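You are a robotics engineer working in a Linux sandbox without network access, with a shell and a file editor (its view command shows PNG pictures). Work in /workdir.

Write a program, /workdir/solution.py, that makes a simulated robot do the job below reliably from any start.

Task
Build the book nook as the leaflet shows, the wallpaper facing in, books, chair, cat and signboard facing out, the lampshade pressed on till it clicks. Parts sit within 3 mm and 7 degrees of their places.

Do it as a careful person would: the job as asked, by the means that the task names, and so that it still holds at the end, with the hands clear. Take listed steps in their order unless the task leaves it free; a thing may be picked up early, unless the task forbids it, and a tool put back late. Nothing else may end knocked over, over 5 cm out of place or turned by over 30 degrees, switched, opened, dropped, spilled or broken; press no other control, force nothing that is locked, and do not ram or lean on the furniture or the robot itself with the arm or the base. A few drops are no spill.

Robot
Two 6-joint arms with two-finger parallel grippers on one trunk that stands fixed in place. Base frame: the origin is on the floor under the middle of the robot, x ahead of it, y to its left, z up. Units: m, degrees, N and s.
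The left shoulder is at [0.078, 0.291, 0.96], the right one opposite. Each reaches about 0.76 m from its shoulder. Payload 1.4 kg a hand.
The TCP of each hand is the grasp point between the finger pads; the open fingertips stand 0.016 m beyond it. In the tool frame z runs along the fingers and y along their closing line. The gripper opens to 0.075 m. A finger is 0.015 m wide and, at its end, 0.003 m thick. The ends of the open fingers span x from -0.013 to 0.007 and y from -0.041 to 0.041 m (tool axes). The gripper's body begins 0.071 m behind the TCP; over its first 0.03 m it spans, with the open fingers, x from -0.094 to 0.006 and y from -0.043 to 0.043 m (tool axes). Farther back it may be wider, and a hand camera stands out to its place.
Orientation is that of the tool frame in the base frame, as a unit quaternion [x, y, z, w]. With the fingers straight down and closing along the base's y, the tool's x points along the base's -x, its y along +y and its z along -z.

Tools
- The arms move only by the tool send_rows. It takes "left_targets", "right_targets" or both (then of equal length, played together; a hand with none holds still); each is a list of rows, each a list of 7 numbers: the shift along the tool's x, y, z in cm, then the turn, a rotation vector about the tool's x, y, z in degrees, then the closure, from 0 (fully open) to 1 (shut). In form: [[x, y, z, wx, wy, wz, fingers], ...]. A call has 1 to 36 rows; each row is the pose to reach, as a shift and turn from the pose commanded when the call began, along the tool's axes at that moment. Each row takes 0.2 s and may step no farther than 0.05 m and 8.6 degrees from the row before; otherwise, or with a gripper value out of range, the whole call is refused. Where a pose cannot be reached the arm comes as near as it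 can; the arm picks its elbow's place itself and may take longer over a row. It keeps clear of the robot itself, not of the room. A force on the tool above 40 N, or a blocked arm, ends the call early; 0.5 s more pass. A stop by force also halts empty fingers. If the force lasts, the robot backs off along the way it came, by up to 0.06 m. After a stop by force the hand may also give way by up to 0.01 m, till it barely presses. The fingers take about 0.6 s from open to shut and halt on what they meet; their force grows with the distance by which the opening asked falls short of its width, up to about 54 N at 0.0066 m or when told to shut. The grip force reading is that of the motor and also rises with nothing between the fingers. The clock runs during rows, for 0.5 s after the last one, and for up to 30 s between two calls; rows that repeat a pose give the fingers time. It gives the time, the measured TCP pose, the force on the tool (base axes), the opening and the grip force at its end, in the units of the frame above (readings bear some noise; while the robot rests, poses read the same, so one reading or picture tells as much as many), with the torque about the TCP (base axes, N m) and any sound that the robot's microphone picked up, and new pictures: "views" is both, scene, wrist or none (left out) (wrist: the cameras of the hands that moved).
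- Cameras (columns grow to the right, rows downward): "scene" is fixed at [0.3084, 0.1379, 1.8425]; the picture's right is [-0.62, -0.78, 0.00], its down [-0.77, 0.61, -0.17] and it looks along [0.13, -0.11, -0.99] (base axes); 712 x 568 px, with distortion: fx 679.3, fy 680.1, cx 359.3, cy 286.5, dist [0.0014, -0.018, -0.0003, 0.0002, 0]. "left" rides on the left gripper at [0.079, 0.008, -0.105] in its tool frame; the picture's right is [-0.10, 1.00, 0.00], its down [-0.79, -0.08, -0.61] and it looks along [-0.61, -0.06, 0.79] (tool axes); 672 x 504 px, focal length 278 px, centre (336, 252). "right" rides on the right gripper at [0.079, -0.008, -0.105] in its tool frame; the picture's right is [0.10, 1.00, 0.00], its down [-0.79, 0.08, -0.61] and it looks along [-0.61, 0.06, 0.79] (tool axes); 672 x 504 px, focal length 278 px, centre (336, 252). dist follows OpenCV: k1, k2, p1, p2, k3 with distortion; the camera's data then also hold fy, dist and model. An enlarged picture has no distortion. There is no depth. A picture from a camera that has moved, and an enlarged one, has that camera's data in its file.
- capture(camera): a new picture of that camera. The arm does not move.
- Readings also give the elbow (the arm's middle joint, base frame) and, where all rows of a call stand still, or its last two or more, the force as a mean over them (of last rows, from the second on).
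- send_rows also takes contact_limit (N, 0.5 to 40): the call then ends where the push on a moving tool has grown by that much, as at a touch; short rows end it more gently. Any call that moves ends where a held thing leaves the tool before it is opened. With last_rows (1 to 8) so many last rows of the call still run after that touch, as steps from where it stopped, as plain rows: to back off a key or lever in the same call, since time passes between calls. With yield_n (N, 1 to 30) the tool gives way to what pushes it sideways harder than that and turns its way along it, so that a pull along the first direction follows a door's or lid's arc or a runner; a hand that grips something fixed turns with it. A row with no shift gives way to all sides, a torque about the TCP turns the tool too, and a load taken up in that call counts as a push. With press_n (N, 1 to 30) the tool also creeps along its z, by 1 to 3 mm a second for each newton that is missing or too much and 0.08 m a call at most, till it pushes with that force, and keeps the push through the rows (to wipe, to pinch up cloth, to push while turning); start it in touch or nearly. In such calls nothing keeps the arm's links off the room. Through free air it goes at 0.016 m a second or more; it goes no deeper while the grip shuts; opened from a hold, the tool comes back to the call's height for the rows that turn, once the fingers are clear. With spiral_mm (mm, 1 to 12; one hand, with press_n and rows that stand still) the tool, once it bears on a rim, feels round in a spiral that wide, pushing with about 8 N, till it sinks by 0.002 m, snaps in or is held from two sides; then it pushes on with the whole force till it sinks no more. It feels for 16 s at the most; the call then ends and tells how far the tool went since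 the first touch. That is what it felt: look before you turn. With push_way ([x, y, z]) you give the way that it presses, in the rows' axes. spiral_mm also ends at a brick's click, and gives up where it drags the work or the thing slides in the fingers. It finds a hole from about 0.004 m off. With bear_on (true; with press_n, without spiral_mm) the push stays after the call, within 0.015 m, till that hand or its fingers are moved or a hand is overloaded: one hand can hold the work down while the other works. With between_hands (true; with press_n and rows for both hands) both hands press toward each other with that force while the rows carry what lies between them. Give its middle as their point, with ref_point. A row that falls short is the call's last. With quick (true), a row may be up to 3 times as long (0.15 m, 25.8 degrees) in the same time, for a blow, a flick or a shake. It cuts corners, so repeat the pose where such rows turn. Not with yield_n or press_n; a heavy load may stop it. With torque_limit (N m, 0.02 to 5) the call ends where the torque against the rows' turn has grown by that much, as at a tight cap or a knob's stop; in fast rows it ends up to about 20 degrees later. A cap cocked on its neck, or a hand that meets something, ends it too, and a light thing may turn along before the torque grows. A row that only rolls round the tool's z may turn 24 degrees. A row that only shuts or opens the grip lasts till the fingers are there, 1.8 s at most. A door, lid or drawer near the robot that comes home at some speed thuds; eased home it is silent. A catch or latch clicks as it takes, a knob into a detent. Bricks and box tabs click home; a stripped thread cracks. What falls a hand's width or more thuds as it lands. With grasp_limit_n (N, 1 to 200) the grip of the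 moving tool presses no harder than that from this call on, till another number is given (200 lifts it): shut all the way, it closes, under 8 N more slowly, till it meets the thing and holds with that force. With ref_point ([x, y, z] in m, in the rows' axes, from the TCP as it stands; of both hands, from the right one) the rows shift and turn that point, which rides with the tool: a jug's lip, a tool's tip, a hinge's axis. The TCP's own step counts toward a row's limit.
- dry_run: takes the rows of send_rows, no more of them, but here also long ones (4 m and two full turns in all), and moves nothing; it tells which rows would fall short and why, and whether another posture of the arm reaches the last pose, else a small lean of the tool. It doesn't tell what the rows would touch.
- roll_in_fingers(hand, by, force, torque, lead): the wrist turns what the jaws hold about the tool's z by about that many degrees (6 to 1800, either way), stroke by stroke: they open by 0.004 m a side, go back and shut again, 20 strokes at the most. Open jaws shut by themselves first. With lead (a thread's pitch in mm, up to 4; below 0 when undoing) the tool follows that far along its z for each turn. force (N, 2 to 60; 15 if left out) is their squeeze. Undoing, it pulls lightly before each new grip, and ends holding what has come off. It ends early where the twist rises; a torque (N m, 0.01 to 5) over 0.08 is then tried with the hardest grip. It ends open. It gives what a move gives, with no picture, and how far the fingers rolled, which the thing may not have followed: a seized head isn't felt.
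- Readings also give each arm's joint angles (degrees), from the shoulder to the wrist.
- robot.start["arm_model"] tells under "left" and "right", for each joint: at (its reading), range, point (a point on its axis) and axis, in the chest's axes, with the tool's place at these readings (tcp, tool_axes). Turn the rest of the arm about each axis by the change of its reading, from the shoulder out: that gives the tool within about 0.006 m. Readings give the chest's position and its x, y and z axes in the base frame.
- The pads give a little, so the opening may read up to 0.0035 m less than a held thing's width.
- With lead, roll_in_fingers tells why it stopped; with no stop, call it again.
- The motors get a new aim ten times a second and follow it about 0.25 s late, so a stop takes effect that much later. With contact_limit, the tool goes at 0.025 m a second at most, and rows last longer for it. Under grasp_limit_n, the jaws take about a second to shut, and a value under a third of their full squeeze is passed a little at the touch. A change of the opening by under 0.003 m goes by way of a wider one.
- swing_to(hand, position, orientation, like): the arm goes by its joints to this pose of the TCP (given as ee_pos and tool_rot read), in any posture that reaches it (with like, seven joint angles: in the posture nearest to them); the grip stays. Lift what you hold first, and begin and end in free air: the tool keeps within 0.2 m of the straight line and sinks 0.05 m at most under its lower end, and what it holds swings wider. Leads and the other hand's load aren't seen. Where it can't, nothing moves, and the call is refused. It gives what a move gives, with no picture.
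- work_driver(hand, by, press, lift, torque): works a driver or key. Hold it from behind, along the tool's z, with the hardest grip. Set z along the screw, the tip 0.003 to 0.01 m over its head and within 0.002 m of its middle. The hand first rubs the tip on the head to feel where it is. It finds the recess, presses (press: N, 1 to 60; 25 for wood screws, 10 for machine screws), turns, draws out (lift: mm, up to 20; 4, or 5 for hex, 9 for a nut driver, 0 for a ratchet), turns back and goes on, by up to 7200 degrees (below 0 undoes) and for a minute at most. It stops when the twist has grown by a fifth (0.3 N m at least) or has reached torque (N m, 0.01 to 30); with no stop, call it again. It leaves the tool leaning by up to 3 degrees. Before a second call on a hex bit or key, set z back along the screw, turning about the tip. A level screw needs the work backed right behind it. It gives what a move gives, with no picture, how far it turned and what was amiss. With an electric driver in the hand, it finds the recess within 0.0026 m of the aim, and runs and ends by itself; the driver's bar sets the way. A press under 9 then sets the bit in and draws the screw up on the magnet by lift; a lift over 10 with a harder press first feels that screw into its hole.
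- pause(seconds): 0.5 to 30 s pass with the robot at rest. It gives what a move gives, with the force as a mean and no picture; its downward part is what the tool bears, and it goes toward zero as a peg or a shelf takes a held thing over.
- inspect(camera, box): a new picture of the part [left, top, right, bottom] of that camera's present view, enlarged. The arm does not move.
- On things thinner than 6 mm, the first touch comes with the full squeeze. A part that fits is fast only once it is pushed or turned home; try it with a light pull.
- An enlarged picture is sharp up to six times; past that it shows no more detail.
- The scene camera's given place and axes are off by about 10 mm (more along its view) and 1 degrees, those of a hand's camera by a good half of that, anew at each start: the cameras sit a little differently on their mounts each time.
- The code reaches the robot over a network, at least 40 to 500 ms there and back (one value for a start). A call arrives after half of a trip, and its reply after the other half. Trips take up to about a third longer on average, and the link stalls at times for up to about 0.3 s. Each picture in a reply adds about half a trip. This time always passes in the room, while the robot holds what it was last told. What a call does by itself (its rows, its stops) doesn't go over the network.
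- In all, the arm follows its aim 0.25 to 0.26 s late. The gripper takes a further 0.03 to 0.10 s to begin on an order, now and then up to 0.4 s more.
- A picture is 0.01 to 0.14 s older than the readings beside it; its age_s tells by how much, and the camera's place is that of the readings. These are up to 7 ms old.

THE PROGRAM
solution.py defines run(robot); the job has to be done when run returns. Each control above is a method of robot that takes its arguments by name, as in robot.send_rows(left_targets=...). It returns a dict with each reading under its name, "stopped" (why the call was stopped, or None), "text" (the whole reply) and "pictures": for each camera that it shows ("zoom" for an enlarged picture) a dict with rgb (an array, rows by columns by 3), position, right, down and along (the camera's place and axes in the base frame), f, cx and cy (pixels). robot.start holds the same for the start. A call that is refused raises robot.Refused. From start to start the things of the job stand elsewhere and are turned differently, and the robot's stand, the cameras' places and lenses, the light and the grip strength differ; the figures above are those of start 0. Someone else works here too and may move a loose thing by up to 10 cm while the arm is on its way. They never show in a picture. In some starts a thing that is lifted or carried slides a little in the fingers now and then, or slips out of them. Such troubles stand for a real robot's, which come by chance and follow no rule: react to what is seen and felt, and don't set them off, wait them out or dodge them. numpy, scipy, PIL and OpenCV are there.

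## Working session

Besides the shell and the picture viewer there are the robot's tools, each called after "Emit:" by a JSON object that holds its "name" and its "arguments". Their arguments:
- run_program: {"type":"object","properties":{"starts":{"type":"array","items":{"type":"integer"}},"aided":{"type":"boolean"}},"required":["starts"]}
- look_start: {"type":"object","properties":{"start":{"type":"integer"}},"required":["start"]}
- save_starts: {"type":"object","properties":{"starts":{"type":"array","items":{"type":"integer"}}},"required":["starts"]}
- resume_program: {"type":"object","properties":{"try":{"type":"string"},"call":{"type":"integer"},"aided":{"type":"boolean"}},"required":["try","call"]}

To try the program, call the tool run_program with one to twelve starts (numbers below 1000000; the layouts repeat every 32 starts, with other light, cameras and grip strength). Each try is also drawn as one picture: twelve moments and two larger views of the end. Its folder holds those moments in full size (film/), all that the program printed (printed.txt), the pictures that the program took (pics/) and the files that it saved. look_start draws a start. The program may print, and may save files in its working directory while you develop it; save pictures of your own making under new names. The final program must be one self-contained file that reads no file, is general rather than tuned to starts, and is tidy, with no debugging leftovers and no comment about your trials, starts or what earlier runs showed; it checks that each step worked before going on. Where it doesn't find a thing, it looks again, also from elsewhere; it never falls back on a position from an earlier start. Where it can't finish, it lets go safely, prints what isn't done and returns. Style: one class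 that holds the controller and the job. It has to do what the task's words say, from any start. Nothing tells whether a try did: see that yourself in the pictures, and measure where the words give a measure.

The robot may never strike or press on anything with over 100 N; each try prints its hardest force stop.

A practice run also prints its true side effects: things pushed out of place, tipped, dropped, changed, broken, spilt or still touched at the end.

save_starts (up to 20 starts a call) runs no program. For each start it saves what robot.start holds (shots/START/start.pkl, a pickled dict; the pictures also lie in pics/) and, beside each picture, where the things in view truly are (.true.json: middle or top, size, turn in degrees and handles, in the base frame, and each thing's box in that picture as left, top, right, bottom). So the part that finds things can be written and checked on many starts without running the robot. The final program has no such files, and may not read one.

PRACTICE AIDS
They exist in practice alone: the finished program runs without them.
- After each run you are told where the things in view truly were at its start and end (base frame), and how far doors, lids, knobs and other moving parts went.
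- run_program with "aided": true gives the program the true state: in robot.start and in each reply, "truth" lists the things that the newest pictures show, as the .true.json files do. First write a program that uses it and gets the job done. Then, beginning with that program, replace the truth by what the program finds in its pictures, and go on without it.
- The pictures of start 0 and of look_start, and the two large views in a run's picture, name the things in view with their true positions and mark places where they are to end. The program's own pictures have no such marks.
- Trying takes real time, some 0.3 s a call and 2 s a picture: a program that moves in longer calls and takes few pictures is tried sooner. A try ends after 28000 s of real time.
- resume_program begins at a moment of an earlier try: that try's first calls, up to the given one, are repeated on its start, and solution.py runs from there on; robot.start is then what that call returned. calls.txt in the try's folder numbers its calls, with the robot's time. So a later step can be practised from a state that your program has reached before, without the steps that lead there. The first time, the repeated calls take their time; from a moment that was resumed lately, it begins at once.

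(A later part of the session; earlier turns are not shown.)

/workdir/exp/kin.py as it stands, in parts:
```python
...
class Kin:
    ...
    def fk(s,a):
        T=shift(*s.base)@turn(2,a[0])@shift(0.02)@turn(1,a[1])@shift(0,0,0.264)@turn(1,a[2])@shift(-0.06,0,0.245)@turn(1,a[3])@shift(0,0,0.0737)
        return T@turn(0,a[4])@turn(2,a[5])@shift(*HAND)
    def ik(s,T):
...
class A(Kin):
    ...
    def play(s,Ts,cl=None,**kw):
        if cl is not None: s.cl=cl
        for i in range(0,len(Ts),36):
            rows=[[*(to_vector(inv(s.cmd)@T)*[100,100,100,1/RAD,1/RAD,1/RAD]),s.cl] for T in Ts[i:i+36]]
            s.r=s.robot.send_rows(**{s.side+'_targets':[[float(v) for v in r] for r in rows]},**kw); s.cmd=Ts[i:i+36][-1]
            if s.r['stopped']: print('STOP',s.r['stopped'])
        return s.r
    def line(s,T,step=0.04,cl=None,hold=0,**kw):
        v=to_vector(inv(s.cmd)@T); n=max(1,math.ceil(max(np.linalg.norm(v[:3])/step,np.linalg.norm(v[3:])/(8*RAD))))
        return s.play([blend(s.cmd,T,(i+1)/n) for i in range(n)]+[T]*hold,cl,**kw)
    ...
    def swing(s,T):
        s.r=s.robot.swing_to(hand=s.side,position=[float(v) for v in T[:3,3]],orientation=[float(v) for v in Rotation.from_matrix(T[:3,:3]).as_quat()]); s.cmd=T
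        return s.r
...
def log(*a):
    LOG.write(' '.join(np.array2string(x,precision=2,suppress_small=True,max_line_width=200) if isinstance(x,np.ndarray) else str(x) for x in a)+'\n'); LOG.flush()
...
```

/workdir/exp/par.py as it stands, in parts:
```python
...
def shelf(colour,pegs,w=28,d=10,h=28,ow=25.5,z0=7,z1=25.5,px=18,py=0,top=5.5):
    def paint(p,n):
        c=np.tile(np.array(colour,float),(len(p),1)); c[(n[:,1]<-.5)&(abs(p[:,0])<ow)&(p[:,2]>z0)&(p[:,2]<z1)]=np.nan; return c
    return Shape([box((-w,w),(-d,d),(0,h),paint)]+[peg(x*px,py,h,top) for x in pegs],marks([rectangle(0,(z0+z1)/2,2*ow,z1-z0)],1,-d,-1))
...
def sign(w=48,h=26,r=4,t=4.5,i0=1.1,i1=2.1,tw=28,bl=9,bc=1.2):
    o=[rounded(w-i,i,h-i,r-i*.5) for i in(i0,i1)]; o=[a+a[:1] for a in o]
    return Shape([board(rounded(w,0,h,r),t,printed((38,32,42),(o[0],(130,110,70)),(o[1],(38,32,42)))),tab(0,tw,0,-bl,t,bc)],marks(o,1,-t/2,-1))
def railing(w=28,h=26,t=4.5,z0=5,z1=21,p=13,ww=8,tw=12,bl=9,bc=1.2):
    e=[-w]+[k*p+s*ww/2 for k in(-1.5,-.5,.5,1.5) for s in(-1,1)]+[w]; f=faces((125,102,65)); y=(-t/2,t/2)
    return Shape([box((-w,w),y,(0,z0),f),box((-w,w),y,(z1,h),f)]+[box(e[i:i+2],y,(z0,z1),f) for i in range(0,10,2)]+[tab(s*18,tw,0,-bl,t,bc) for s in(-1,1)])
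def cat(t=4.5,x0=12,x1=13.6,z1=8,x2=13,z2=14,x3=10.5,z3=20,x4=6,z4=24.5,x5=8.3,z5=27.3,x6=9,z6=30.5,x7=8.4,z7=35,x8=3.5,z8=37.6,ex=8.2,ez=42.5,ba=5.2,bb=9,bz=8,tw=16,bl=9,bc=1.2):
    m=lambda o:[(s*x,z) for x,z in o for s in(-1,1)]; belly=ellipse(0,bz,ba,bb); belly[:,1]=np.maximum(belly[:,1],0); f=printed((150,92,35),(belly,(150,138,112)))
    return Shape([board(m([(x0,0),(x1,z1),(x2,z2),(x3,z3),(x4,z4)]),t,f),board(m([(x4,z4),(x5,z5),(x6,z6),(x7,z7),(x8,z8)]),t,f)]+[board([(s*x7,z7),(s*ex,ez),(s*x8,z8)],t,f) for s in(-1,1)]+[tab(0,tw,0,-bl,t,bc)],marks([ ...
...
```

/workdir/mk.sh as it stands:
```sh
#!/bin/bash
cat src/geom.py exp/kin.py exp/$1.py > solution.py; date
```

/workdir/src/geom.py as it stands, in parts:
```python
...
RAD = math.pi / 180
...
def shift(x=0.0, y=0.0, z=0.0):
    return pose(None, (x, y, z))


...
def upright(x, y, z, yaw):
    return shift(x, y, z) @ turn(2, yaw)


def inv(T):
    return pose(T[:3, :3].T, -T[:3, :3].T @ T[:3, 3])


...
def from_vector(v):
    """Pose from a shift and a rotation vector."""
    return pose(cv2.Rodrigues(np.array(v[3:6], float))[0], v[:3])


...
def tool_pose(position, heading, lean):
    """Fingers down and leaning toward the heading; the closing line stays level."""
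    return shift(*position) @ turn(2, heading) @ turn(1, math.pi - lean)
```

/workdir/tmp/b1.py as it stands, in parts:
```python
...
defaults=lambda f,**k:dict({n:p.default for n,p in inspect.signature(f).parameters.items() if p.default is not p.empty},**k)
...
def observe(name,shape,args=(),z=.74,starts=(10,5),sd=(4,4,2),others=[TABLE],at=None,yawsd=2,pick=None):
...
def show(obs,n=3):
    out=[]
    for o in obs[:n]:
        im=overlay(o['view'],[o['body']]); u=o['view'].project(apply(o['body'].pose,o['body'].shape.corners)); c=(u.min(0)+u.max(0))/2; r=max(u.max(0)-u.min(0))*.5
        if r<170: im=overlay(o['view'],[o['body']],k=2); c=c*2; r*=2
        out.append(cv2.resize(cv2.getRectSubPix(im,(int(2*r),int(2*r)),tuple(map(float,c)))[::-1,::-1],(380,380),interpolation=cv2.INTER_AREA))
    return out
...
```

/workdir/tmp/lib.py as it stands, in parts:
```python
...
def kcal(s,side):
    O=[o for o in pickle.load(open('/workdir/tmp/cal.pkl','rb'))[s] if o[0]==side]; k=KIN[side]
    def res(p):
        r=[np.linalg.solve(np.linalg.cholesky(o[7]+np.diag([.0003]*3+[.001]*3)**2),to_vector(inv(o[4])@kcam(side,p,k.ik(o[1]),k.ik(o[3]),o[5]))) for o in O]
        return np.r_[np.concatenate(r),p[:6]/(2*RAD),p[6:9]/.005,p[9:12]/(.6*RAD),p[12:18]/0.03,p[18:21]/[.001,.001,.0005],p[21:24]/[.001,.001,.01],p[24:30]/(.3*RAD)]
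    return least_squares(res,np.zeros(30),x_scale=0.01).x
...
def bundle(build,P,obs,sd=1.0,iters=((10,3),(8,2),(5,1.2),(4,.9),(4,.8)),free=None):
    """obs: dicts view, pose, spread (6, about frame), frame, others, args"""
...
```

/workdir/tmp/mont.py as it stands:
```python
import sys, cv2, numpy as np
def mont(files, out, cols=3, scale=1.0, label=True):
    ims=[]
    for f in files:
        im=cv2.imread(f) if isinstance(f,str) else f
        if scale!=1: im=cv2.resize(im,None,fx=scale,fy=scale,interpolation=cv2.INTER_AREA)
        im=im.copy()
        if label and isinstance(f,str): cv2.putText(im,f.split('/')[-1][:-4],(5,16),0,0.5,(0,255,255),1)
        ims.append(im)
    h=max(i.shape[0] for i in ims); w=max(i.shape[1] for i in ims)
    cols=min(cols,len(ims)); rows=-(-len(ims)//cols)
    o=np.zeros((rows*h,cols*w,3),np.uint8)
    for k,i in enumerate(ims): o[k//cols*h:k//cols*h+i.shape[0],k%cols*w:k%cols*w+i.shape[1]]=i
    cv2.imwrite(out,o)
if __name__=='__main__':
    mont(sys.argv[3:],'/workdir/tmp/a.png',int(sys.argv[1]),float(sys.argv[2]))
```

```bash
cd /workdir && cat > tmp/x.py <<'EOF'
exec(open('tmp/lib.py').read())
print({a:[round(float(v),5) for v in kcal(10,a)] for a in KIN})
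EOF
python3 tmp/x.py > tmp/cal10.txt; cat > exp/e5.py <<EOF
CAL=$(cat tmp/cal10.txt)
EOF
cat >> exp/e5.py <<'EOF'
def grav(a):
    f=a[1]+a[2]; t4=0.1*math.sin(f+a[3]); t3=t4+1.6*(0.245*math.sin(f)-0.06*math.cos(f))
    return np.array([0,t3+0.69*math.sin(a[1]),t3,t4,0,0])
def cmd(L,T):
    p=np.array(CAL[L.side]); q=L.ik(inv(from_vector(p[18:24]))@T); return L.fk(q-p[:6]-p[12:18]*grav(q))
def true(L):
    p=np.array(CAL[L.side]); q=L.q; return from_vector(p[18:24])@L.fk(q+p[:6]+p[12:18]*grav(q))
def run(robot):
    L=A(robot,'left'); R=A(robot,'right')
    def tell(tag,L):
        log(tag,true(L)[:3,3]*1e3,L.F,L.r[L.side+'_finger_gap'],L.r['text'][:200].replace('\n',' | ') if L.r['stopped'] else '')
        for t in L.r.get('truth',[]):
            if 'wall' in t['name'] or 'floor' in t['name']: log('   ',t['name'],t['centre'],t['yaw'],t['tilt'])
    R.swing(tool_pose((0.25,-0.5,0.99),-0.45,0.1))
    c=np.array([t for t in robot.start['truth'] if 'clock' in t['name']][0]['centre']); c[2]=0.855
    T=tool_pose(c,-94*RAD,15*RAD)
    L.swing(cmd(L,shift(0,0,.07)@T)); L.play([L.cmd]*3,cl=0.45,views='both'); tell('above',L)
    L.line(cmd(L,T),step=.01,views='both',contact_limit=12); tell('down',L)
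    L.play([L.cmd]*5,cl=1,views='both'); tell('shut',L)
    L.line(cmd(L,shift(-.02)@T),step=.004,views='scene'); tell('pull 20',L)
    L.line(cmd(L,shift(-.07)@T),step=.005,views='both'); tell('pull 70',L)
    L.line(cmd(L,shift(-.065,0,.03)@T),step=.004,views='both'); tell('lift',L)
    L.line(cmd(L,shift(-.065,0,0)@T),step=.004,views='scene',contact_limit=10); tell('back',L)
    L.play([L.cmd]*3,cl=.45); L.line(cmd(L,shift(-.065,0,0.07)@T)); L.swing(tool_pose((0.25,0.5,0.99),0.45,0.1))
    r=R.play([R.cmd]*3,cl=.3,views='scene'); c=np.array(r['truth'][0]['centre']); c[2]=0.754+.016
    T=tool_pose(c+(-.03,0,0),40*RAD,20*RAD); R.swing(cmd(R,shift(0,0,.06)@T)); r=R.play([R.cmd],views='both'); tell('floor',R)
    c=np.array(r['truth'][0]['centre']); c[2]=0.754+.016; T=tool_pose(c+(-.03,0,0),40*RAD,20*RAD)
    R.line(cmd(R,shift(0,0,.02)@T)); R.line(cmd(R,shift(0,0,-.02)@T),step=.004,contact_limit=8,views='both'); tell('touch',R)
    R.cmd=R.T; T=R.cmd
    way=[float(v) for v in T[:3,:3].T@(0,0,-1)]
    R.line(shift(0,-.08,0)@T,step=.005,press_n=8,push_way=way,views='both'); tell('drag',R); log(R.r['text'])
    R.cmd=R.T; R.line(shift(0,0,.08)@R.cmd,views='scene'); tell('up',R)
EOF
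./mk.sh e5
```

```text
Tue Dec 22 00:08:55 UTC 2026
```

Emit:
{"name": "run_program", "arguments": {"starts": [10], "aided": true}}

```text
start 10: the program ran to its end; ended at 37 s after 19 calls; force stops 0; side effects: none; picture: runs/009_start10/film.png
truly, at the start (base frame, m): model floor middle [0.51, 0.015, 0.75], turned -90.0 degrees; model bookshelf middle [0.549, -0.331, 0.757], turned 90.0 degrees; model bookshelf middle [0.493, -0.169, 0.757], turned 78.0 degrees; model bookshelf middle [0.381, -0.227, 0.757], turned -120.0 degrees; model armchair middle [0.555, -0.194, 0.761], turned 67.0 degrees; model pot plant middle [0.631, 0.076, 0.752], turned 73.0 degrees; model lamp stand middle [0.485, -0.238, 0.773], turned -55.0 degrees; model footstool middle [0.356, -0.338, 0.747], turned 73.0 degrees; model table leg middle [0.349, -0.143, 0.754], turned -92.0 degrees; model table disc middle [0.493, -0.326, 0.747], turned -77.0 degrees; model teapot middle [0.44, -0.186, 0.748], turned -178.0 degrees; model window wall middle [0.605, 0.235, 0.809], turned -94.0 degrees; model picture wall middle [0.563, 0.238, 0.813], turned -94.0 degrees; model clock wall middle [0.521, 0.241, 0.813], turned -94.0 degrees; model signboard middle [0.418, 0.32, 0.762], turned -80.0 degrees; model railing middle [0.437, 0.216, 0.762], turned -80.0 degrees
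truly, at the end (base frame, m): model floor middle [0.508, 0.009, 0.75], turned -91.0 degrees; model bookshelf middle [0.549, -0.331, 0.757], turned 90.0 degrees; model bookshelf middle [0.493, -0.169, 0.757], turned 78.0 degrees; model bookshelf middle [0.381, -0.227, 0.757], turned -120.0 degrees; model armchair middle [0.555, -0.194, 0.761], turned 67.0 degrees; model pot plant middle [0.631, 0.076, 0.752], turned 73.0 degrees; model lamp stand middle [0.485, -0.238, 0.773], turned -55.0 degrees; model table leg middle [0.349, -0.143, 0.754], turned -92.0 degrees; model table disc middle [0.493, -0.326, 0.747], turned -77.0 degrees; model window wall middle [0.561, 0.238, 0.809], turned -94.0 degrees; model picture wall middle [0.519, 0.241, 0.813], turned -94.0 degrees; model clock wall middle [0.44, 0.247, 0.811], turned -87.0 degrees; model signboard middle [0.412, 0.321, 0.762], turned -84.0 degrees; model railing middle [0.423, 0.216, 0.762], turned -84.0 degrees; model cat middle [0.43, 0.145, 0.77], turned -84.0 degrees; model roof beam middle [0.343, 0.026, 0.744], turned -97.0 degrees
STOP stopped in row 8 (left hand): the force on the tool changed by as much as was asked; the commanded pose now lies on the row's line, as far along as the tool got
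```

```bash
cd /workdir && cat runs/009_start10/log.txt | cut -c1-900; ls runs/009_start10/pics | head -40
```

```text
above [520.29 241.39 928.48] [-6.7  0.6 -1.1] 0.041 
    model floor [0.51, 0.015, 0.75] -90.0 0
    model window wall [0.605, 0.235, 0.809] -94.0 0
    model picture wall [0.563, 0.238, 0.813] -94.0 0
    model clock wall [0.521, 0.241, 0.813] -94.0 0
down [521.95 241.21 861.01] [-3.4 -0.6  0.9] 0.041 
    model floor [0.51, 0.015, 0.75] -90.0 0
    model window wall [0.605, 0.235, 0.809] -94.0 0
    model picture wall [0.563, 0.238, 0.813] -94.0 0
    model clock wall [0.521, 0.241, 0.813] -94.0 0
shut [520.68 241.37 861.  ] [0.2 0.1 2.3] 0.0044 
    model floor [0.51, 0.015, 0.75] -90.0 0
    model window wall [0.605, 0.235, 0.809] -94.0 0
    model picture wall [0.563, 0.238, 0.813] -94.0 0
    model clock wall [0.521, 0.241, 0.813] -94.0 0
pull 20 [513.25 240.7  860.74] [ 6.  -0.7  3. ] 0.0041 
    model floor [0.51, 0.015, 0.75] -90.0 0
    model window wall [0.605, 0.235, 0.809] -94.0 0
    model picture wall [0.563, 0.238, 0.813] -94.0 0
    model clock wall [0.518, 0.242, 0.814] -94.0 3
pull 70 [478.36 241.39 860.96] [8.3 1.1 1.5] 0.0042 
    model floor [0.51, 0.015, 0.75] -90.0 0
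    model window wall [0.579, 0.236, 0.81] -94.0 0
    model picture wall [0.537, 0.239, 0.813] -94.0 0
    model clock wall [0.488, 0.243, 0.814] -94.0 7
lift [454.37 243.72 876.5 ] [ 1.9  0.6 -2.9] 0.0037 
    model floor [0.51, 0.015, 0.75] -90.0 0
    model window wall [0.561, 0.238, 0.809] -94.0 0
    model picture wall [0.519, 0.241, 0.813] -94.0 0
    model clock wall [0.455, 0.247, 0.828] -94.0 1
back [456.58 244.41 870.33] [-0.5  0.2  0.1] 0.0037 clock: 19.1 | left_ee_pos: [0.4577, 0.2411, 0.8746] | left_tool_rot: [0.721, 0.679, -0.092, 0.104] | left_force: [-0.5, 0.2, 0.1] | left_wrist_torque: [0.02, 0.01, 0.01] | left_finger_gap: 0.0037 | left_gripper_f
    model floor [0.51, 0.015, 0.75] -90.0 0
    model window wall [0.561, 0.238, 0.809] -94.0 0
    model picture wall [0.519, 0.241, 0.813] -94.0 0
    model clock wall [0.458, 0.246, 0.823] -94.0 0
floor [479.29  15.78 833.81] [-5.  -3.2 -0.5] 0.053 
    model floor [0.51, 0.015, 0.75] -90.0 0
    model window wall [0.561, 0.238, 0.809] -94.0 0
    model picture wall [0.519, 0.241, 0.813] -94.0 0
    model clock wall [0.44, 0.247, 0.811] -87.0 10
touch [481.42  17.29 767.89] [-1.8 -0.2  5.5] 0.0529 
    model floor [0.51, 0.015, 0.75] -90.0 0
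    model window wall [0.561, 0.238, 0.809] -94.0 0
    model picture wall [0.519, 0.241, 0.813] -94.0 0
    model clock wall [0.44, 0.247, 0.811] -87.0 10
drag [498.11 -14.42 767.34] [-0.8  6.3  7.7] 0.0528 
    model floor [0.51, 0.015, 0.75] -90.0 0
    model window wall [0.561, 0.238, 0.809] -94.0 0
    model picture wall [0.519, 0.241, 0.813] -94.0 0
    model clock wall [0.44, 0.247, 0.811] -87.0 10
clock: 35.1
left_ee_pos: [0.2527, 0.5025, 0.9887]
left_tool_rot: [-0.219, 0.974, 0.01, 0.05]
left_force: [3.1, 1.7, 0.6]
left_wrist_torque: [0.05, -0.04, -0.06]
left_finger_gap: 0.0409
left_gripper_force: 0.0
left_joint angles: [-44.6, 5.6, 0.0, 96.0, 72.9, 88.0, -19.2]
left_elbow: [0.0938, 0.3312, 1.2226]
right_ee_pos: [0.4974, -0.0084, 0.7773]
right_tool_rot: [-0.336, 0.9, 0.132, 0.246]
right_force: [-0.8, 6.3, 7.7]
right_wrist_torque: [-0.05, -0.09, 0.01]
right_finger_gap: 0.0528
right_gripper_force: 0.0
right_joint angles: [31.4, 49.5, 0.0, 84.6, 14.6, 80.8, -7.0]
right_elbow: [0.2481, -0.1846, 1.1312]
right joints allow a turn about the tool's z of: [130.0, -110.0]
chest position: [-0.0001, -0.0001, 0.9599]
chest axes: [[1.0, 0.0, 0.0002], [0.0, 1.0, -0.0001], [-0.0002, 0.0001, 1.0]]
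up [480.45 -52.64 793.25] [-1.9 -0.8 -2.4] 0.0527 
    model floor [0.508, 0.009, 0.75] -91.0 0
    model window wall [0.561, 0.238, 0.809] -94.0 0
    model picture wall [0.519, 0.241, 0.813] -94.0 0
    model clock wall [0.44, 0.247, 0.811] -87.0 10
000_left.json
000_left.png
000_right.json
000_right.png
000_scene.json
000_scene.png
003_left.json
003_left.png
003_scene.json
003_scene.png
004_left.json
004_left.png
004_scene.json
004_scene.png
005_left.json
005_left.png
005_scene.json
005_scene.png
006_scene.json
006_scene.png
007_left.json
007_left.png
007_scene.json
007_scene.png
008_left.json
008_left.png
008_scene.json
008_scene.png
009_scene.json
009_scene.png
013_scene.json
013_scene.png
015_right.json
015_right.png
015_scene.json
015_scene.png
017_right.json
017_right.png
017_scene.json
017_scene.png
```

View /workdir/runs/009_start10/film.png

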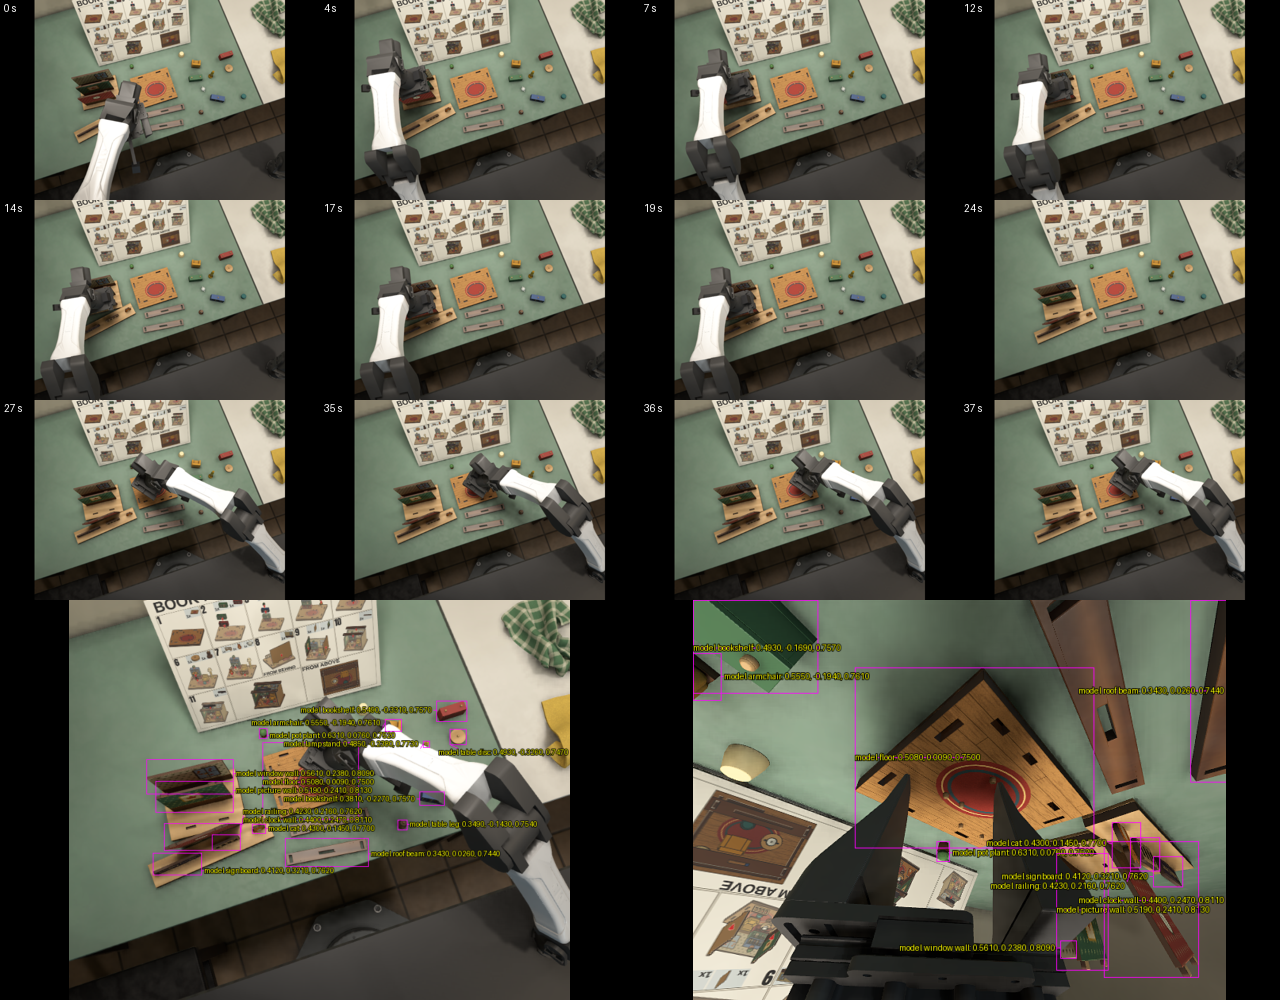

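```bash
cd /workdir && cat > tmp/r3.py <<'EOF'
exec(open('tmp/lib.py').read())
k=KIN['right']
for z in (0.752,0.765,0.79):
    print(z,[(lean,round(max(r for r in np.arange(.3,.85,.002) if k.ik(tool_pose((.06+r,-.3,z),0,lean*RAD)) is not None),3)) for lean in (0,10,20,30,35,40,45,50,55,60,70)])
for s in range(12):
    d=json.load(open(f'shots/{s}/pics/000_scene.true.json'))
    d=d if isinstance(d,list) else d['things']
    o=[]
    for t in d:
        if any(w in t['name'] for w in('wall','floor','sign','rail','cat','beam')): continue
        c=np.array(t['centre'][:2]); dl,dr=np.linalg.norm(c-(.06,.3)),np.linalg.norm(c-(.06,-.3))
        o.append((min(dl,dr),t['name'][6:],'L' if dl<dr else 'R',c,t['yaw']))
    o.sort(key=lambda a:-a[0]); print(s,' | '.join(f'{n} {a} {d:.3f} {c} {y:.0f}' for d,n,a,c,y in o[:4]))
EOF
python3 tmp/r3.py; python3 tmp/mont.py 3 0.9 shots/{1,2,3,4,6,8}/pics/000_scene.png
```

```text
0.752 [(0, np.float64(0.49)), (10, np.float64(0.532)), (20, np.float64(0.576)), (30, np.float64(0.616)), (35, np.float64(0.636)), (40, np.float64(0.656)), (45, np.float64(0.674)), (50, np.float64(0.69)), (55, np.float64(0.706)), (60, np.float64(0.718)), (70, np.float64(0.74))]
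0.765 [(0, np.float64(0.49)), (10, np.float64(0.532)), (20, np.float64(0.574)), (30, np.float64(0.616)), (35, np.float64(0.636)), (40, np.float64(0.656)), (45, np.float64(0.674)), (50, np.float64(0.69)), (55, np.float64(0.706)), (60, np.float64(0.72)), (70, np.float64(0.742))]
0.79 [(0, np.float64(0.486)), (10, np.float64(0.528)), (20, np.float64(0.572)), (30, np.float64(0.614)), (35, np.float64(0.634)), (40, np.float64(0.654)), (45, np.float64(0.674)), (50, np.float64(0.69)), (55, np.float64(0.706)), (60, np.float64(0.722)), (70, np.float64(0.744))]
0 bookshelf L 0.691 [0.69 0.01] -61 | teapot L 0.639 [0.67 0.1 ] 168 | footstool R 0.600 [ 0.65 -0.2 ] 1 | table disc R 0.575 [ 0.58 -0.05] -41
1 bookshelf R 0.591 [ 0.64 -0.39] -79 | pot plant R 0.504 [ 0.56 -0.37] 11 | armchair R 0.501 [ 0.54 -0.16] 114 | bookshelf R 0.488 [ 0.55 -0.27] 98
2 table disc R 0.673 [ 0.68 -0.04] -155 | bookshelf R 0.648 [ 0.71 -0.31] -84 | table leg R 0.561 [ 0.57 -0.06] 15 | teapot R 0.545 [ 0.57 -0.11] 130
3 teapot L 0.617 [0.61 0.02] 125 | pot plant R 0.566 [ 0.57 -0.05] -138 | table leg R 0.518 [ 0.54 -0.11] -16 | bookshelf R 0.475 [ 0.47 -0.07] -17
4 table leg R 0.518 [ 0.55 -0.14] -72 | table disc R 0.491 [ 0.55 -0.26] 58 | teapot R 0.470 [ 0.47 -0.07] 120 | bookshelf R 0.423 [ 0.48 -0.26] -134
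5 pot plant R 0.637 [ 0.69 -0.39] -141 | lamp stand R 0.595 [ 0.65 -0.27] -98 | bookshelf R 0.525 [ 0.58 -0.23] -11 | teapot R 0.519 [ 0.58 -0.27] -162
6 bookshelf L 0.684 [0.68 0.  ] 145 | pot plant L 0.649 [0.69 0.16] 43 | bookshelf R 0.615 [ 0.66 -0.15] -16 | bookshelf R 0.591 [ 0.57 -0.  ] 8
7 lamp stand R 0.561 [ 0.6  -0.14] -171 | armchair R 0.505 [ 0.56 -0.25] 133 | bookshelf R 0.458 [ 0.49 -0.15] 96 | teapot R 0.440 [ 0.45 -0.1 ] 111
8 table leg R 0.685 [ 0.74 -0.26] 85 | teapot R 0.646 [ 0.65 -0.03] 69 | bookshelf L 0.580 [0.64 0.28] 77 | bookshelf R 0.564 [ 0.57 -0.05] -31
9 pot plant R 0.605 [ 0.61 -0.06] 136 | bookshelf L 0.581 [0.64 0.22] -179 | armchair R 0.559 [ 0.59 -0.11] -79 | bookshelf R 0.473 [ 0.53 -0.21] 86
10 pot plant L 0.613 [0.63 0.08] 73 | armchair R 0.506 [ 0.56 -0.19] 67 | bookshelf R 0.490 [ 0.55 -0.33] 90 | bookshelf R 0.452 [ 0.49 -0.17] 78
11 armchair L 0.665 [0.68 0.07] -6 | bookshelf L 0.635 [0.68 0.18] -116 | bookshelf L 0.612 [0.67 0.28] 95 | lamp stand R 0.542 [ 0.59 -0.2 ] 28
```

View /workdir/tmp/a.png

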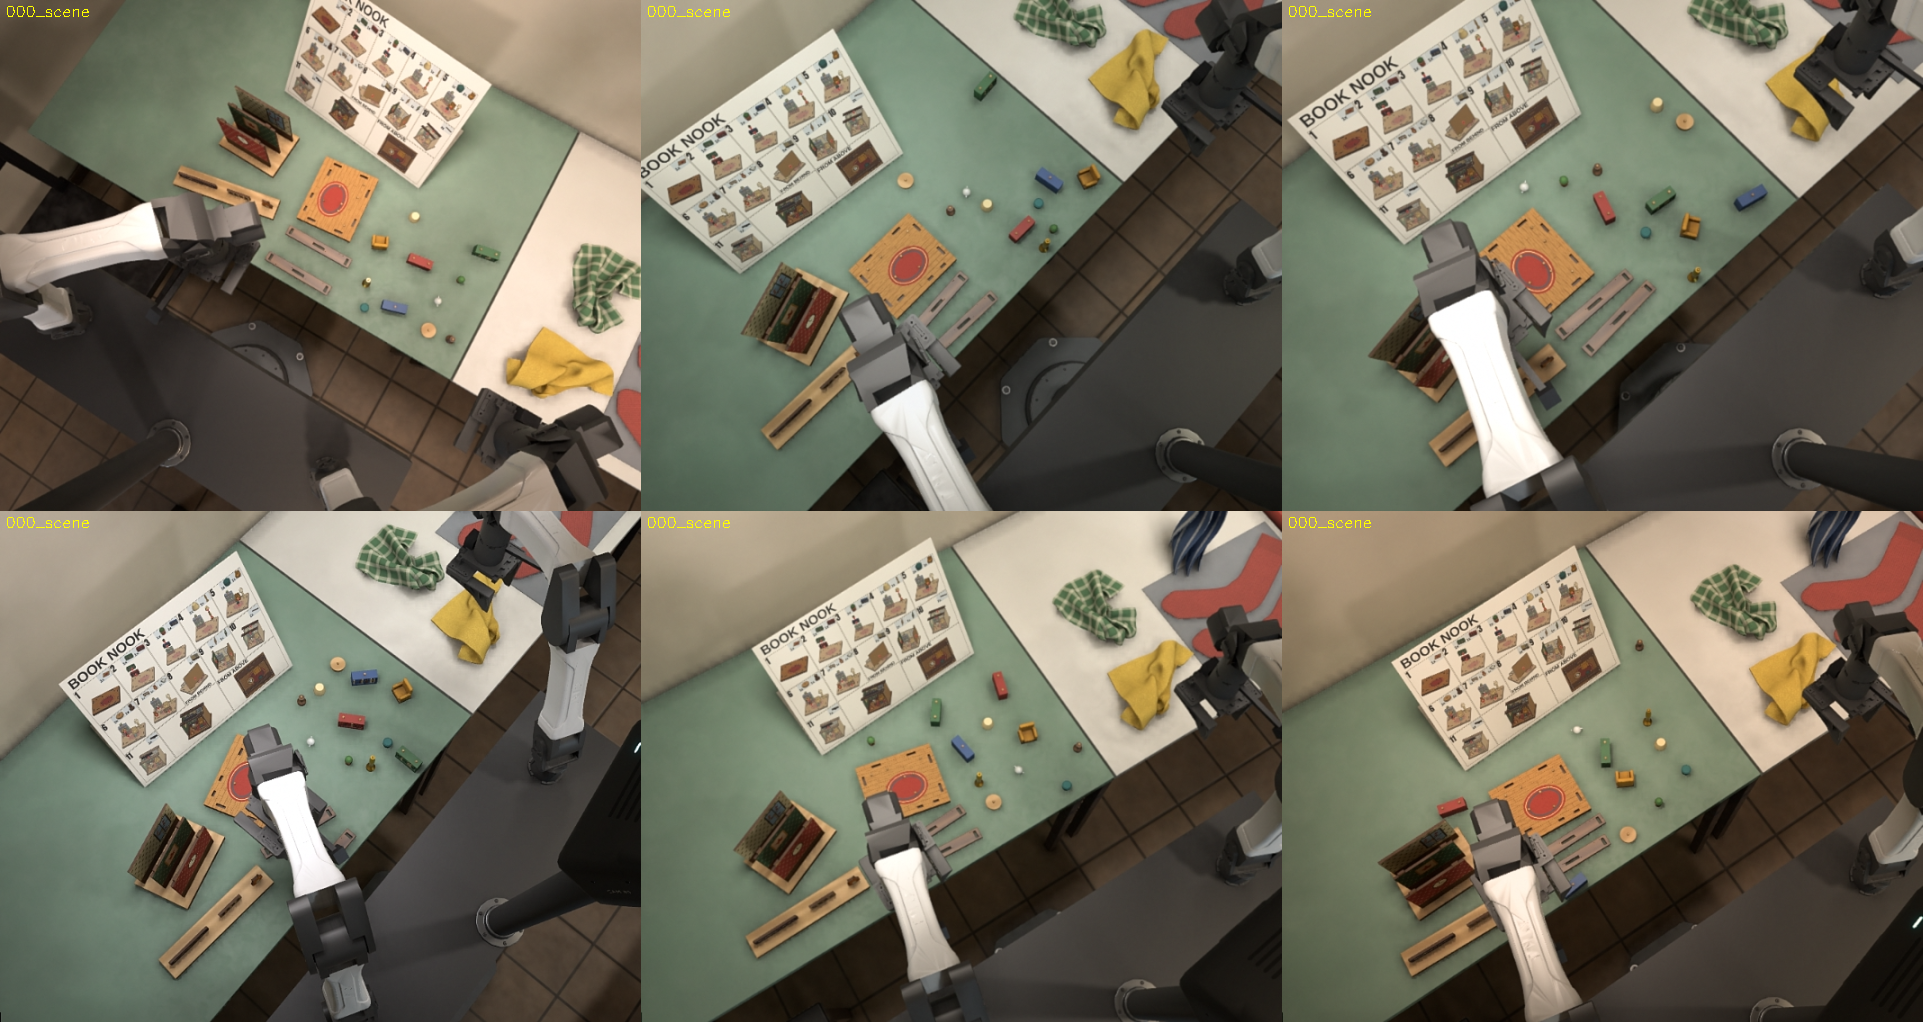

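```bash
cd /workdir && cat > tmp/x.py <<'EOF'
exec(open('tmp/b1.py').read().split("if __name__")[0])
import collections
print(collections.Counter((s,k) for s,k,*_ in V))
for s,k,pic,cam,c,yaw in V:
    if s==10 and any(w in k for w in('wall','rack','beam','cat','sign','rail','shelf')): print(k,np.array(c),yaw,cam[:3,3],pic['rgb'].shape,round(pic['f']))
D=pickle.load(open('runs/006_start10/D.pkl','rb')); print(D.keys()); print([(type(f),len(f)) for f in D['fing']]); print([x if not isinstance(x,dict) else (x['rgb'].shape,x['f']) for x in D['fing'][0]]); print(D['P']); print([(type(f),len(f)) for f in D['grip']])
EOF
python3 tmp/x.py; cat exp/e3.py
```

```text
Counter({(10, 'pot plant'): 3, (10, 'window wall'): 3, (10, 'clock wall'): 3, (10, 'signboard'): 3, (10, 'railing'): 3, (10, 'cat'): 3, (10, 'beam'): 3, (10, 'bookshelf1'): 3, (10, 'bookshelf2'): 3, (10, 'bookshelf3'): 3, (10, 'armchair'): 3, (10, 'lamp stand'): 3, (10, 'footstool'): 3, (10, 'table leg'): 3, (10, 'table disc'): 3, (10, 'teapot'): 3, (10, 'shade'): 3, (5, 'window wall'): 3, (5, 'clock wall'): 3, (5, 'signboard'): 3, (5, 'railing'): 3, (5, 'cat'): 3, (5, 'bookshelf1'): 3, (5, 'bookshelf2'): 3, (5, 'bookshelf3'): 3, (5, 'armchair'): 3, (5, 'pot plant'): 3, (5, 'lamp stand'): 3, (5, 'footstool'): 3, (5, 'table leg'): 3, (5, 'table disc'): 3, (5, 'teapot'): 3, (5, 'shade'): 3, (5, 'beam'): 3})
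window wall [0.6  0.23 0.81] -94.0 [0.39 0.12 0.95] (504, 672, 3) 588
window wall [0.6  0.23 0.81] -94.0 [0.52 0.41 0.97] (504, 672, 3) 625
window wall [0.6  0.23 0.81] -94.0 [0.43 0.28 0.99] (504, 672, 3) 586
clock wall [0.52 0.24 0.81] -94.0 [0.25 0.37 0.96] (504, 672, 3) 765
clock wall [0.52 0.24 0.81] -94.0 [0.48 0.1  0.96] (504, 672, 3) 588
clock wall [0.52 0.24 0.81] -94.0 [0.52 0.44 0.99] (504, 672, 3) 571
signboard [0.42 0.32 0.76] -80.0 [0.26 0.53 0.88] (504, 672, 3) 800
signboard [0.42 0.32 0.76] -80.0 [0.32 0.13 0.88] (504, 672, 3) 718
signboard [0.42 0.32 0.76] -80.0 [0.24 0.29 0.89] (504, 672, 3) 673
railing [0.44 0.22 0.76] -80.0 [0.24 0.11 0.88] (504, 672, 3) 1111
railing [0.44 0.22 0.76] -80.0 [0.39 0.39 0.93] (504, 672, 3) 1014
railing [0.44 0.22 0.76] -80.0 [0.26 0.28 0.88] (504, 672, 3) 848
cat [0.45 0.15 0.76] 0 [0.27 0.02 0.88] (504, 672, 3) 1217
cat [0.45 0.15 0.76] 0 [0.35 0.31 0.91] (504, 672, 3) 1045
cat [0.45 0.15 0.76] 0 [0.56 0.1  0.98] (504, 672, 3) 1239
beam [0.4  0.   0.75] 0 [0.3  0.22 0.89] (504, 672, 3) 576
beam [0.4  0.   0.75] 0 [ 0.32 -0.13  0.9 ] (504, 672, 3) 534
beam [0.4  0.   0.75] 0 [0.5  0.1  0.91] (504, 672, 3) 509
bookshelf1 [ 0.55 -0.33  0.76] 90.0 [ 0.38 -0.19  0.87] (504, 672, 3) 1094
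bookshelf1 [ 0.55 -0.33  0.76] 90.0 [ 0.4  -0.48  0.87] (504, 672, 3) 1029
bookshelf1 [ 0.55 -0.33  0.76] 90.0 [ 0.59 -0.26  0.94] (504, 672, 3) 892
bookshelf2 [ 0.49 -0.17  0.76] 78.0 [ 0.32 -0.32  0.86] (504, 672, 3) 1138
bookshelf2 [ 0.49 -0.17  0.76] 78.0 [ 0.38 -0.06  0.87] (504, 672, 3) 765
bookshelf2 [ 0.49 -0.17  0.76] 78.0 [ 0.61 -0.27  0.92] (504, 672, 3) 1029
bookshelf3 [ 0.38 -0.23  0.76] -120.0 [ 0.15 -0.26  0.86] (504, 672, 3) 1120
bookshelf3 [ 0.38 -0.23  0.76] -120.0 [ 0.41 -0.4   0.87] (504, 672, 3) 933
bookshelf3 [ 0.38 -0.23  0.76] -120.0 [ 0.36 -0.04  0.87] (504, 672, 3) 921
dict_keys(['views', 'fing', 'scene', 'sc', 'grip', 'truth', 'P'])
[(<class 'tuple'>, 4), (<class 'tuple'>, 4), (<class 'tuple'>, 4), (<class 'tuple'>, 4), (<class 'tuple'>, 4), (<class 'tuple'>, 4)]
['left', array([[-0.9 , -0.44,  0.09,  0.25],
       [-0.43,  0.9 ,  0.05,  0.51],
       [-0.1 ,  0.01, -0.99,  0.99],
       [ 0.  ,  0.  ,  0.  ,  1.  ]]), 0.0752, ((504, 672, 3), 504.4)]
{'floor': (array([0.51, 0.01, 0.75]), 0.097), 'bookshelf1': (array([ 0.55, -0.33,  0.76]), 0.04), 'bookshelf2': (array([ 0.49, -0.17,  0.76]), 0.04), 'bookshelf3': (array([ 0.38, -0.23,  0.76]), 0.04), 'armchair': (array([ 0.56, -0.19,  0.76]), 0.033), 'pot plant': (array([0.63, 0.08, 0.75]), 0.024), 'lamp stand': (array([ 0.48, -0.24,  0.77]), 0.045), 'footstool': (array([ 0.36, -0.34,  0.75]), 0.0225), 'table leg': (array([ 0.35, -0.14,  0.75]), 0.026000000000000002), 'table disc': (array([ 0.49, -0.33,  0.75]), 0.029), 'teapot': (array([ 0.44, -0.19,  0.75]), 0.0205), 'window wall': (array([0.6 , 0.23, 0.81]), 0.08399999999999999), 'picture wall': (array([0.56, 0.24, 0.81]), 0.0805), 'clock wall': (array([0.52, 0.24, 0.81]), 0.0805), 'signboard': (array([0.42, 0.32, 0.76]), 0.06), 'railing': (array([0.44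, 0.22, 0.76]), 0.04), 'cat': (array([0.45, 0.15, 0.76]), 0.035), 'shade': (array([ 0.62, -0.15,  0.75]), 0.03), 'beam': (array([0.4 , 0.  , 0.75]), 0.09)}
[(<class 'tuple'>, 3), (<class 'tuple'>, 3)]
import os
def slim(p): return p
def run(robot):
    t0=time.time(); log(os.uname(),os.cpu_count(),os.getcwd())
    L,R=A(robot,'left'),A(robot,'right'); D={'views':[],'fing':[],'scene':[]}
    tr=robot.start['truth']; th={t['name'][6:]+(str(i) if 'shelf' in t['name'] else ''):t for i,t in enumerate(tr)}
    home=lambda a: tool_pose((0.25,a.base[1]*1.7,0.99),a.base[1]*1.5,0.1)
    L.swing(home(L)); R.swing(home(R))
    sc=robot.capture(camera='scene')['pictures']['scene']; D['sc']=sc
    P={k:(np.array(t['centre']),max(t['size'])/2+0.012) for k,t in th.items()}
    s,r=P['signboard'][0],P['railing'][0]; P['cat']=(r+(r-s)*0.66,0.035)
    def back(u,v,z):
        d=sc['along']+sc['right']*(u-sc['cx'])/sc['f']+sc['down']*(v-sc['cy'])/sc['f']; return sc['position']+d*(z-sc['position'][2])/d[2]
    if abs(sc['f']-703.5)<1: P['shade']=(back(418,154,.75),0.03); P['beam']=(back(370,316,.745),0.09)
    else: P['shade']=(back(418,323,.75),0.03); P['beam']=(back(365,386,.745),0.09)
    for k in P:
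        if k not in('picture wall','window wall'): D['scene'].append((k,zoom(robot,'scene',sc,cube(P[k][0],[max(P[k][1],.05)]*2+[min(P[k][1],.07)]))))
    rng=np.random.default_rng(1)
    for arm in (L,R):
        for cl in (0,0.5,1):
            arm.play([arm.cmd]*4,cl); p=robot.start['pictures'][arm.side]
            D['fing'].append((arm.side,arm.T,arm.r[arm.side+'_finger_gap'],robot.inspect(camera=arm.side,box=[150,160,520,400])['pictures']['zoom']))
        arm.cl=0
        for k,(c,h) in P.items():
            if k in('floor','picture wall') or (c[1]>0.0)!=(arm is L): continue
            C=[]
            for _ in range(6000):
                p=c+[rng.uniform(-0.15,0.1),rng.uniform(-0.15,0.15),0]; p[2]=rng.uniform(.85,.95) if arm is R else rng.uniform(.85,1.0)
                if arm is L and p[1]>0.08 and p[0]>0.38 and p[2]<0.93: continue
                az=math.atan2(p[1]-arm.base[1],p[0]-0.06)
                T=tool_pose(p,az+rng.uniform(-2,2),rng.uniform(-.3,0.8))
                cam=(T@np.array([0.079,0,-0.105,1]))[:3]; al=T[:3,:3]@[-0.61,0,0.79]; d=unit(c-cam); dn=T[:3,:3]@[-0.79,0,-0.61]
                if d@al<0.85 or d@dn>-0.16-h or cam[2]<0.86 or p[0]>0.62 or arm.ik(T) is None: continue
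                C.append((T,d,np.linalg.norm(c-cam)))
            used=[]
            for n in range(3):
                if not C: break
                T,d,dist=max(C,key=lambda x:-3*x[2]+x[1][2]*(2 if n==0 else 0.7)+min([np.linalg.norm(x[1]-u) for u in used]+[1.2]))
                used.append(d)
                arm.joint(shift(0,0,max(0,0.95-arm.cmd[2,3]))@arm.cmd) if arm is L and arm.ik(shift(0,0,max(0,0.95-arm.cmd[2,3]))@arm.cmd) is not None else None
                if arm is L and arm.ik(shift(0,0,max(0,0.95-T[2,3]))@T) is not None: arm.joint(shift(0,0,max(0,0.95-T[2,3]))@T)
                arm.joint(T); arm.play([T])
                X=inv(rd(robot.start,arm.side)); p0=robot.start['pictures'][arm.side]; M=arm.T@X
                p=dict(p0,position=apply(M,p0['position']),**{a:M[:3,:3]@p0[a] for a in('right','down','along')})
                D['views'].append((k,arm.side,arm.T,arm.cmd,zoom(robot,arm.side,p,cube(c,h*.8))))
        arm.joint(shift(0,0,0.05)@arm.cmd) if arm.ik(shift(0,0,0.05)@arm.cmd) is not None else None
        arm.joint(home(arm))
    log('views',arm.r['clock'],time.time()-t0)
    # right gripper under the scene camera
    D['grip']=[]
    for roll,cl in [(0,0.5),(90,0.5)]:
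        best=None
        for _ in range(4000):
            p=np.array([rng.uniform(.4,.6),rng.uniform(-.3,.1),rng.uniform(.95,1.25)]); d=unit(p-sc['position'])
            z=unit(np.cross(d,[rng.normal(),rng.normal(),0])); x=d if roll==0 else np.cross(d,z)*rng.choice([-1,1])
            T=pose(np.c_[x,np.cross(z,x),z],p); u=proj(sc,p)
            if R.ik(T) is not None and z[0]>0.6 and (abs(u-[356,284])<[230,170]).all() and abs(R.ik(T)[4])<.6: best=T
        if best is None: continue
        R.cl=cl; R.joint(best); R.play([best]*4)
        D['grip'].append((R.T,R.r['right_finger_gap'],zoom(robot,'scene',sc,apply(R.T,cube([-0.03,0,-0.05],[0.07,0.06,0.08])))))
    D['truth']=th; D['P']=P
    pickle.dump(D,open('D.pkl','wb'))
```

```bash
cd /workdir && cat > tmp/b2.py <<'EOF'
exec(open('tmp/b1.py').read().split("if __name__")[0])
ims=[]
cols={1:(125,45,40),2:(45,85,50),3:(45,60,100)}
obs=[]
for i in (1,2,3):
    a=(cols[i],(-1,1) if i<3 else (0,))
    obs+=observe(f'bookshelf{i}',shelf(*a),a)
P=defaults(shelf); print('shelf'); P=bundle(shelf,P,obs,free=[k for k in P if k!='w']); ims+=show(obs[::2],9)
obs=observe('signboard',sign(),z=.754); P=defaults(sign); print('sign'); bundle(sign,P,obs,free=['h','r','t','i0','i1']); ims+=show(obs,3)
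obs=observe('railing',railing(),z=.754); P=defaults(railing); print('rail'); bundle(railing,P,obs,free=['h','t','z0','z1','p','ww']); ims+=show(obs,3)
at={10:upright(.45,.145,.754,-80*RAD)}
obs=observe('cat',cat(),z=.754,starts=(10,),at=at); P=defaults(cat); print('cat'); bundle(cat,P,obs,free=[k for k in P if k not in('tw','bl','bc')]); ims+=show(obs,3)
mont(ims,'tmp/a.png',5)
EOF
time python3 tmp/b2.py
```

```text
shelf
d=9.93, h=29.64, ow=25.47, z0=7.09, z1=26.99, px=18.01, py=-0.02, top=4.68  sup [0.89 0.77 0.8  0.91 0.79 0.97 0.89 0.75 0.79 0.8  0.82 0.82 0.74 0.74 0.82 0.95 0.8  0.89]
sign
h=26.11, r=4.27, t=4.88, i0=1.48, i1=2.52  sup [0.56 0.78 0.86 0.8  0.72 0.87]
rail
h=26.24, t=4.82, z0=5.24, z1=21.10, p=13.00, ww=8.00  sup [0.87 0.86 0.84 0.8  0.83 0.88]
cat
t=4.76, x0=11.90, x1=13.41, z1=8.20?, x2=12.87, z2=13.89?, x3=10.46, z3=19.92, x4=6.17, z4=24.44, x5=8.30, z5=27.03, x6=8.83, z6=29.60?, x7=8.18, z7=35.87, x8=3.17, z8=37.27, ex=7.94, ez=41.77, ba=5.02, bb=8.93, bz=8.00  sup [0.76 0.68 0.8 ]
real	0m25.800s
user	0m25.248s
sys	0m0.820s
```

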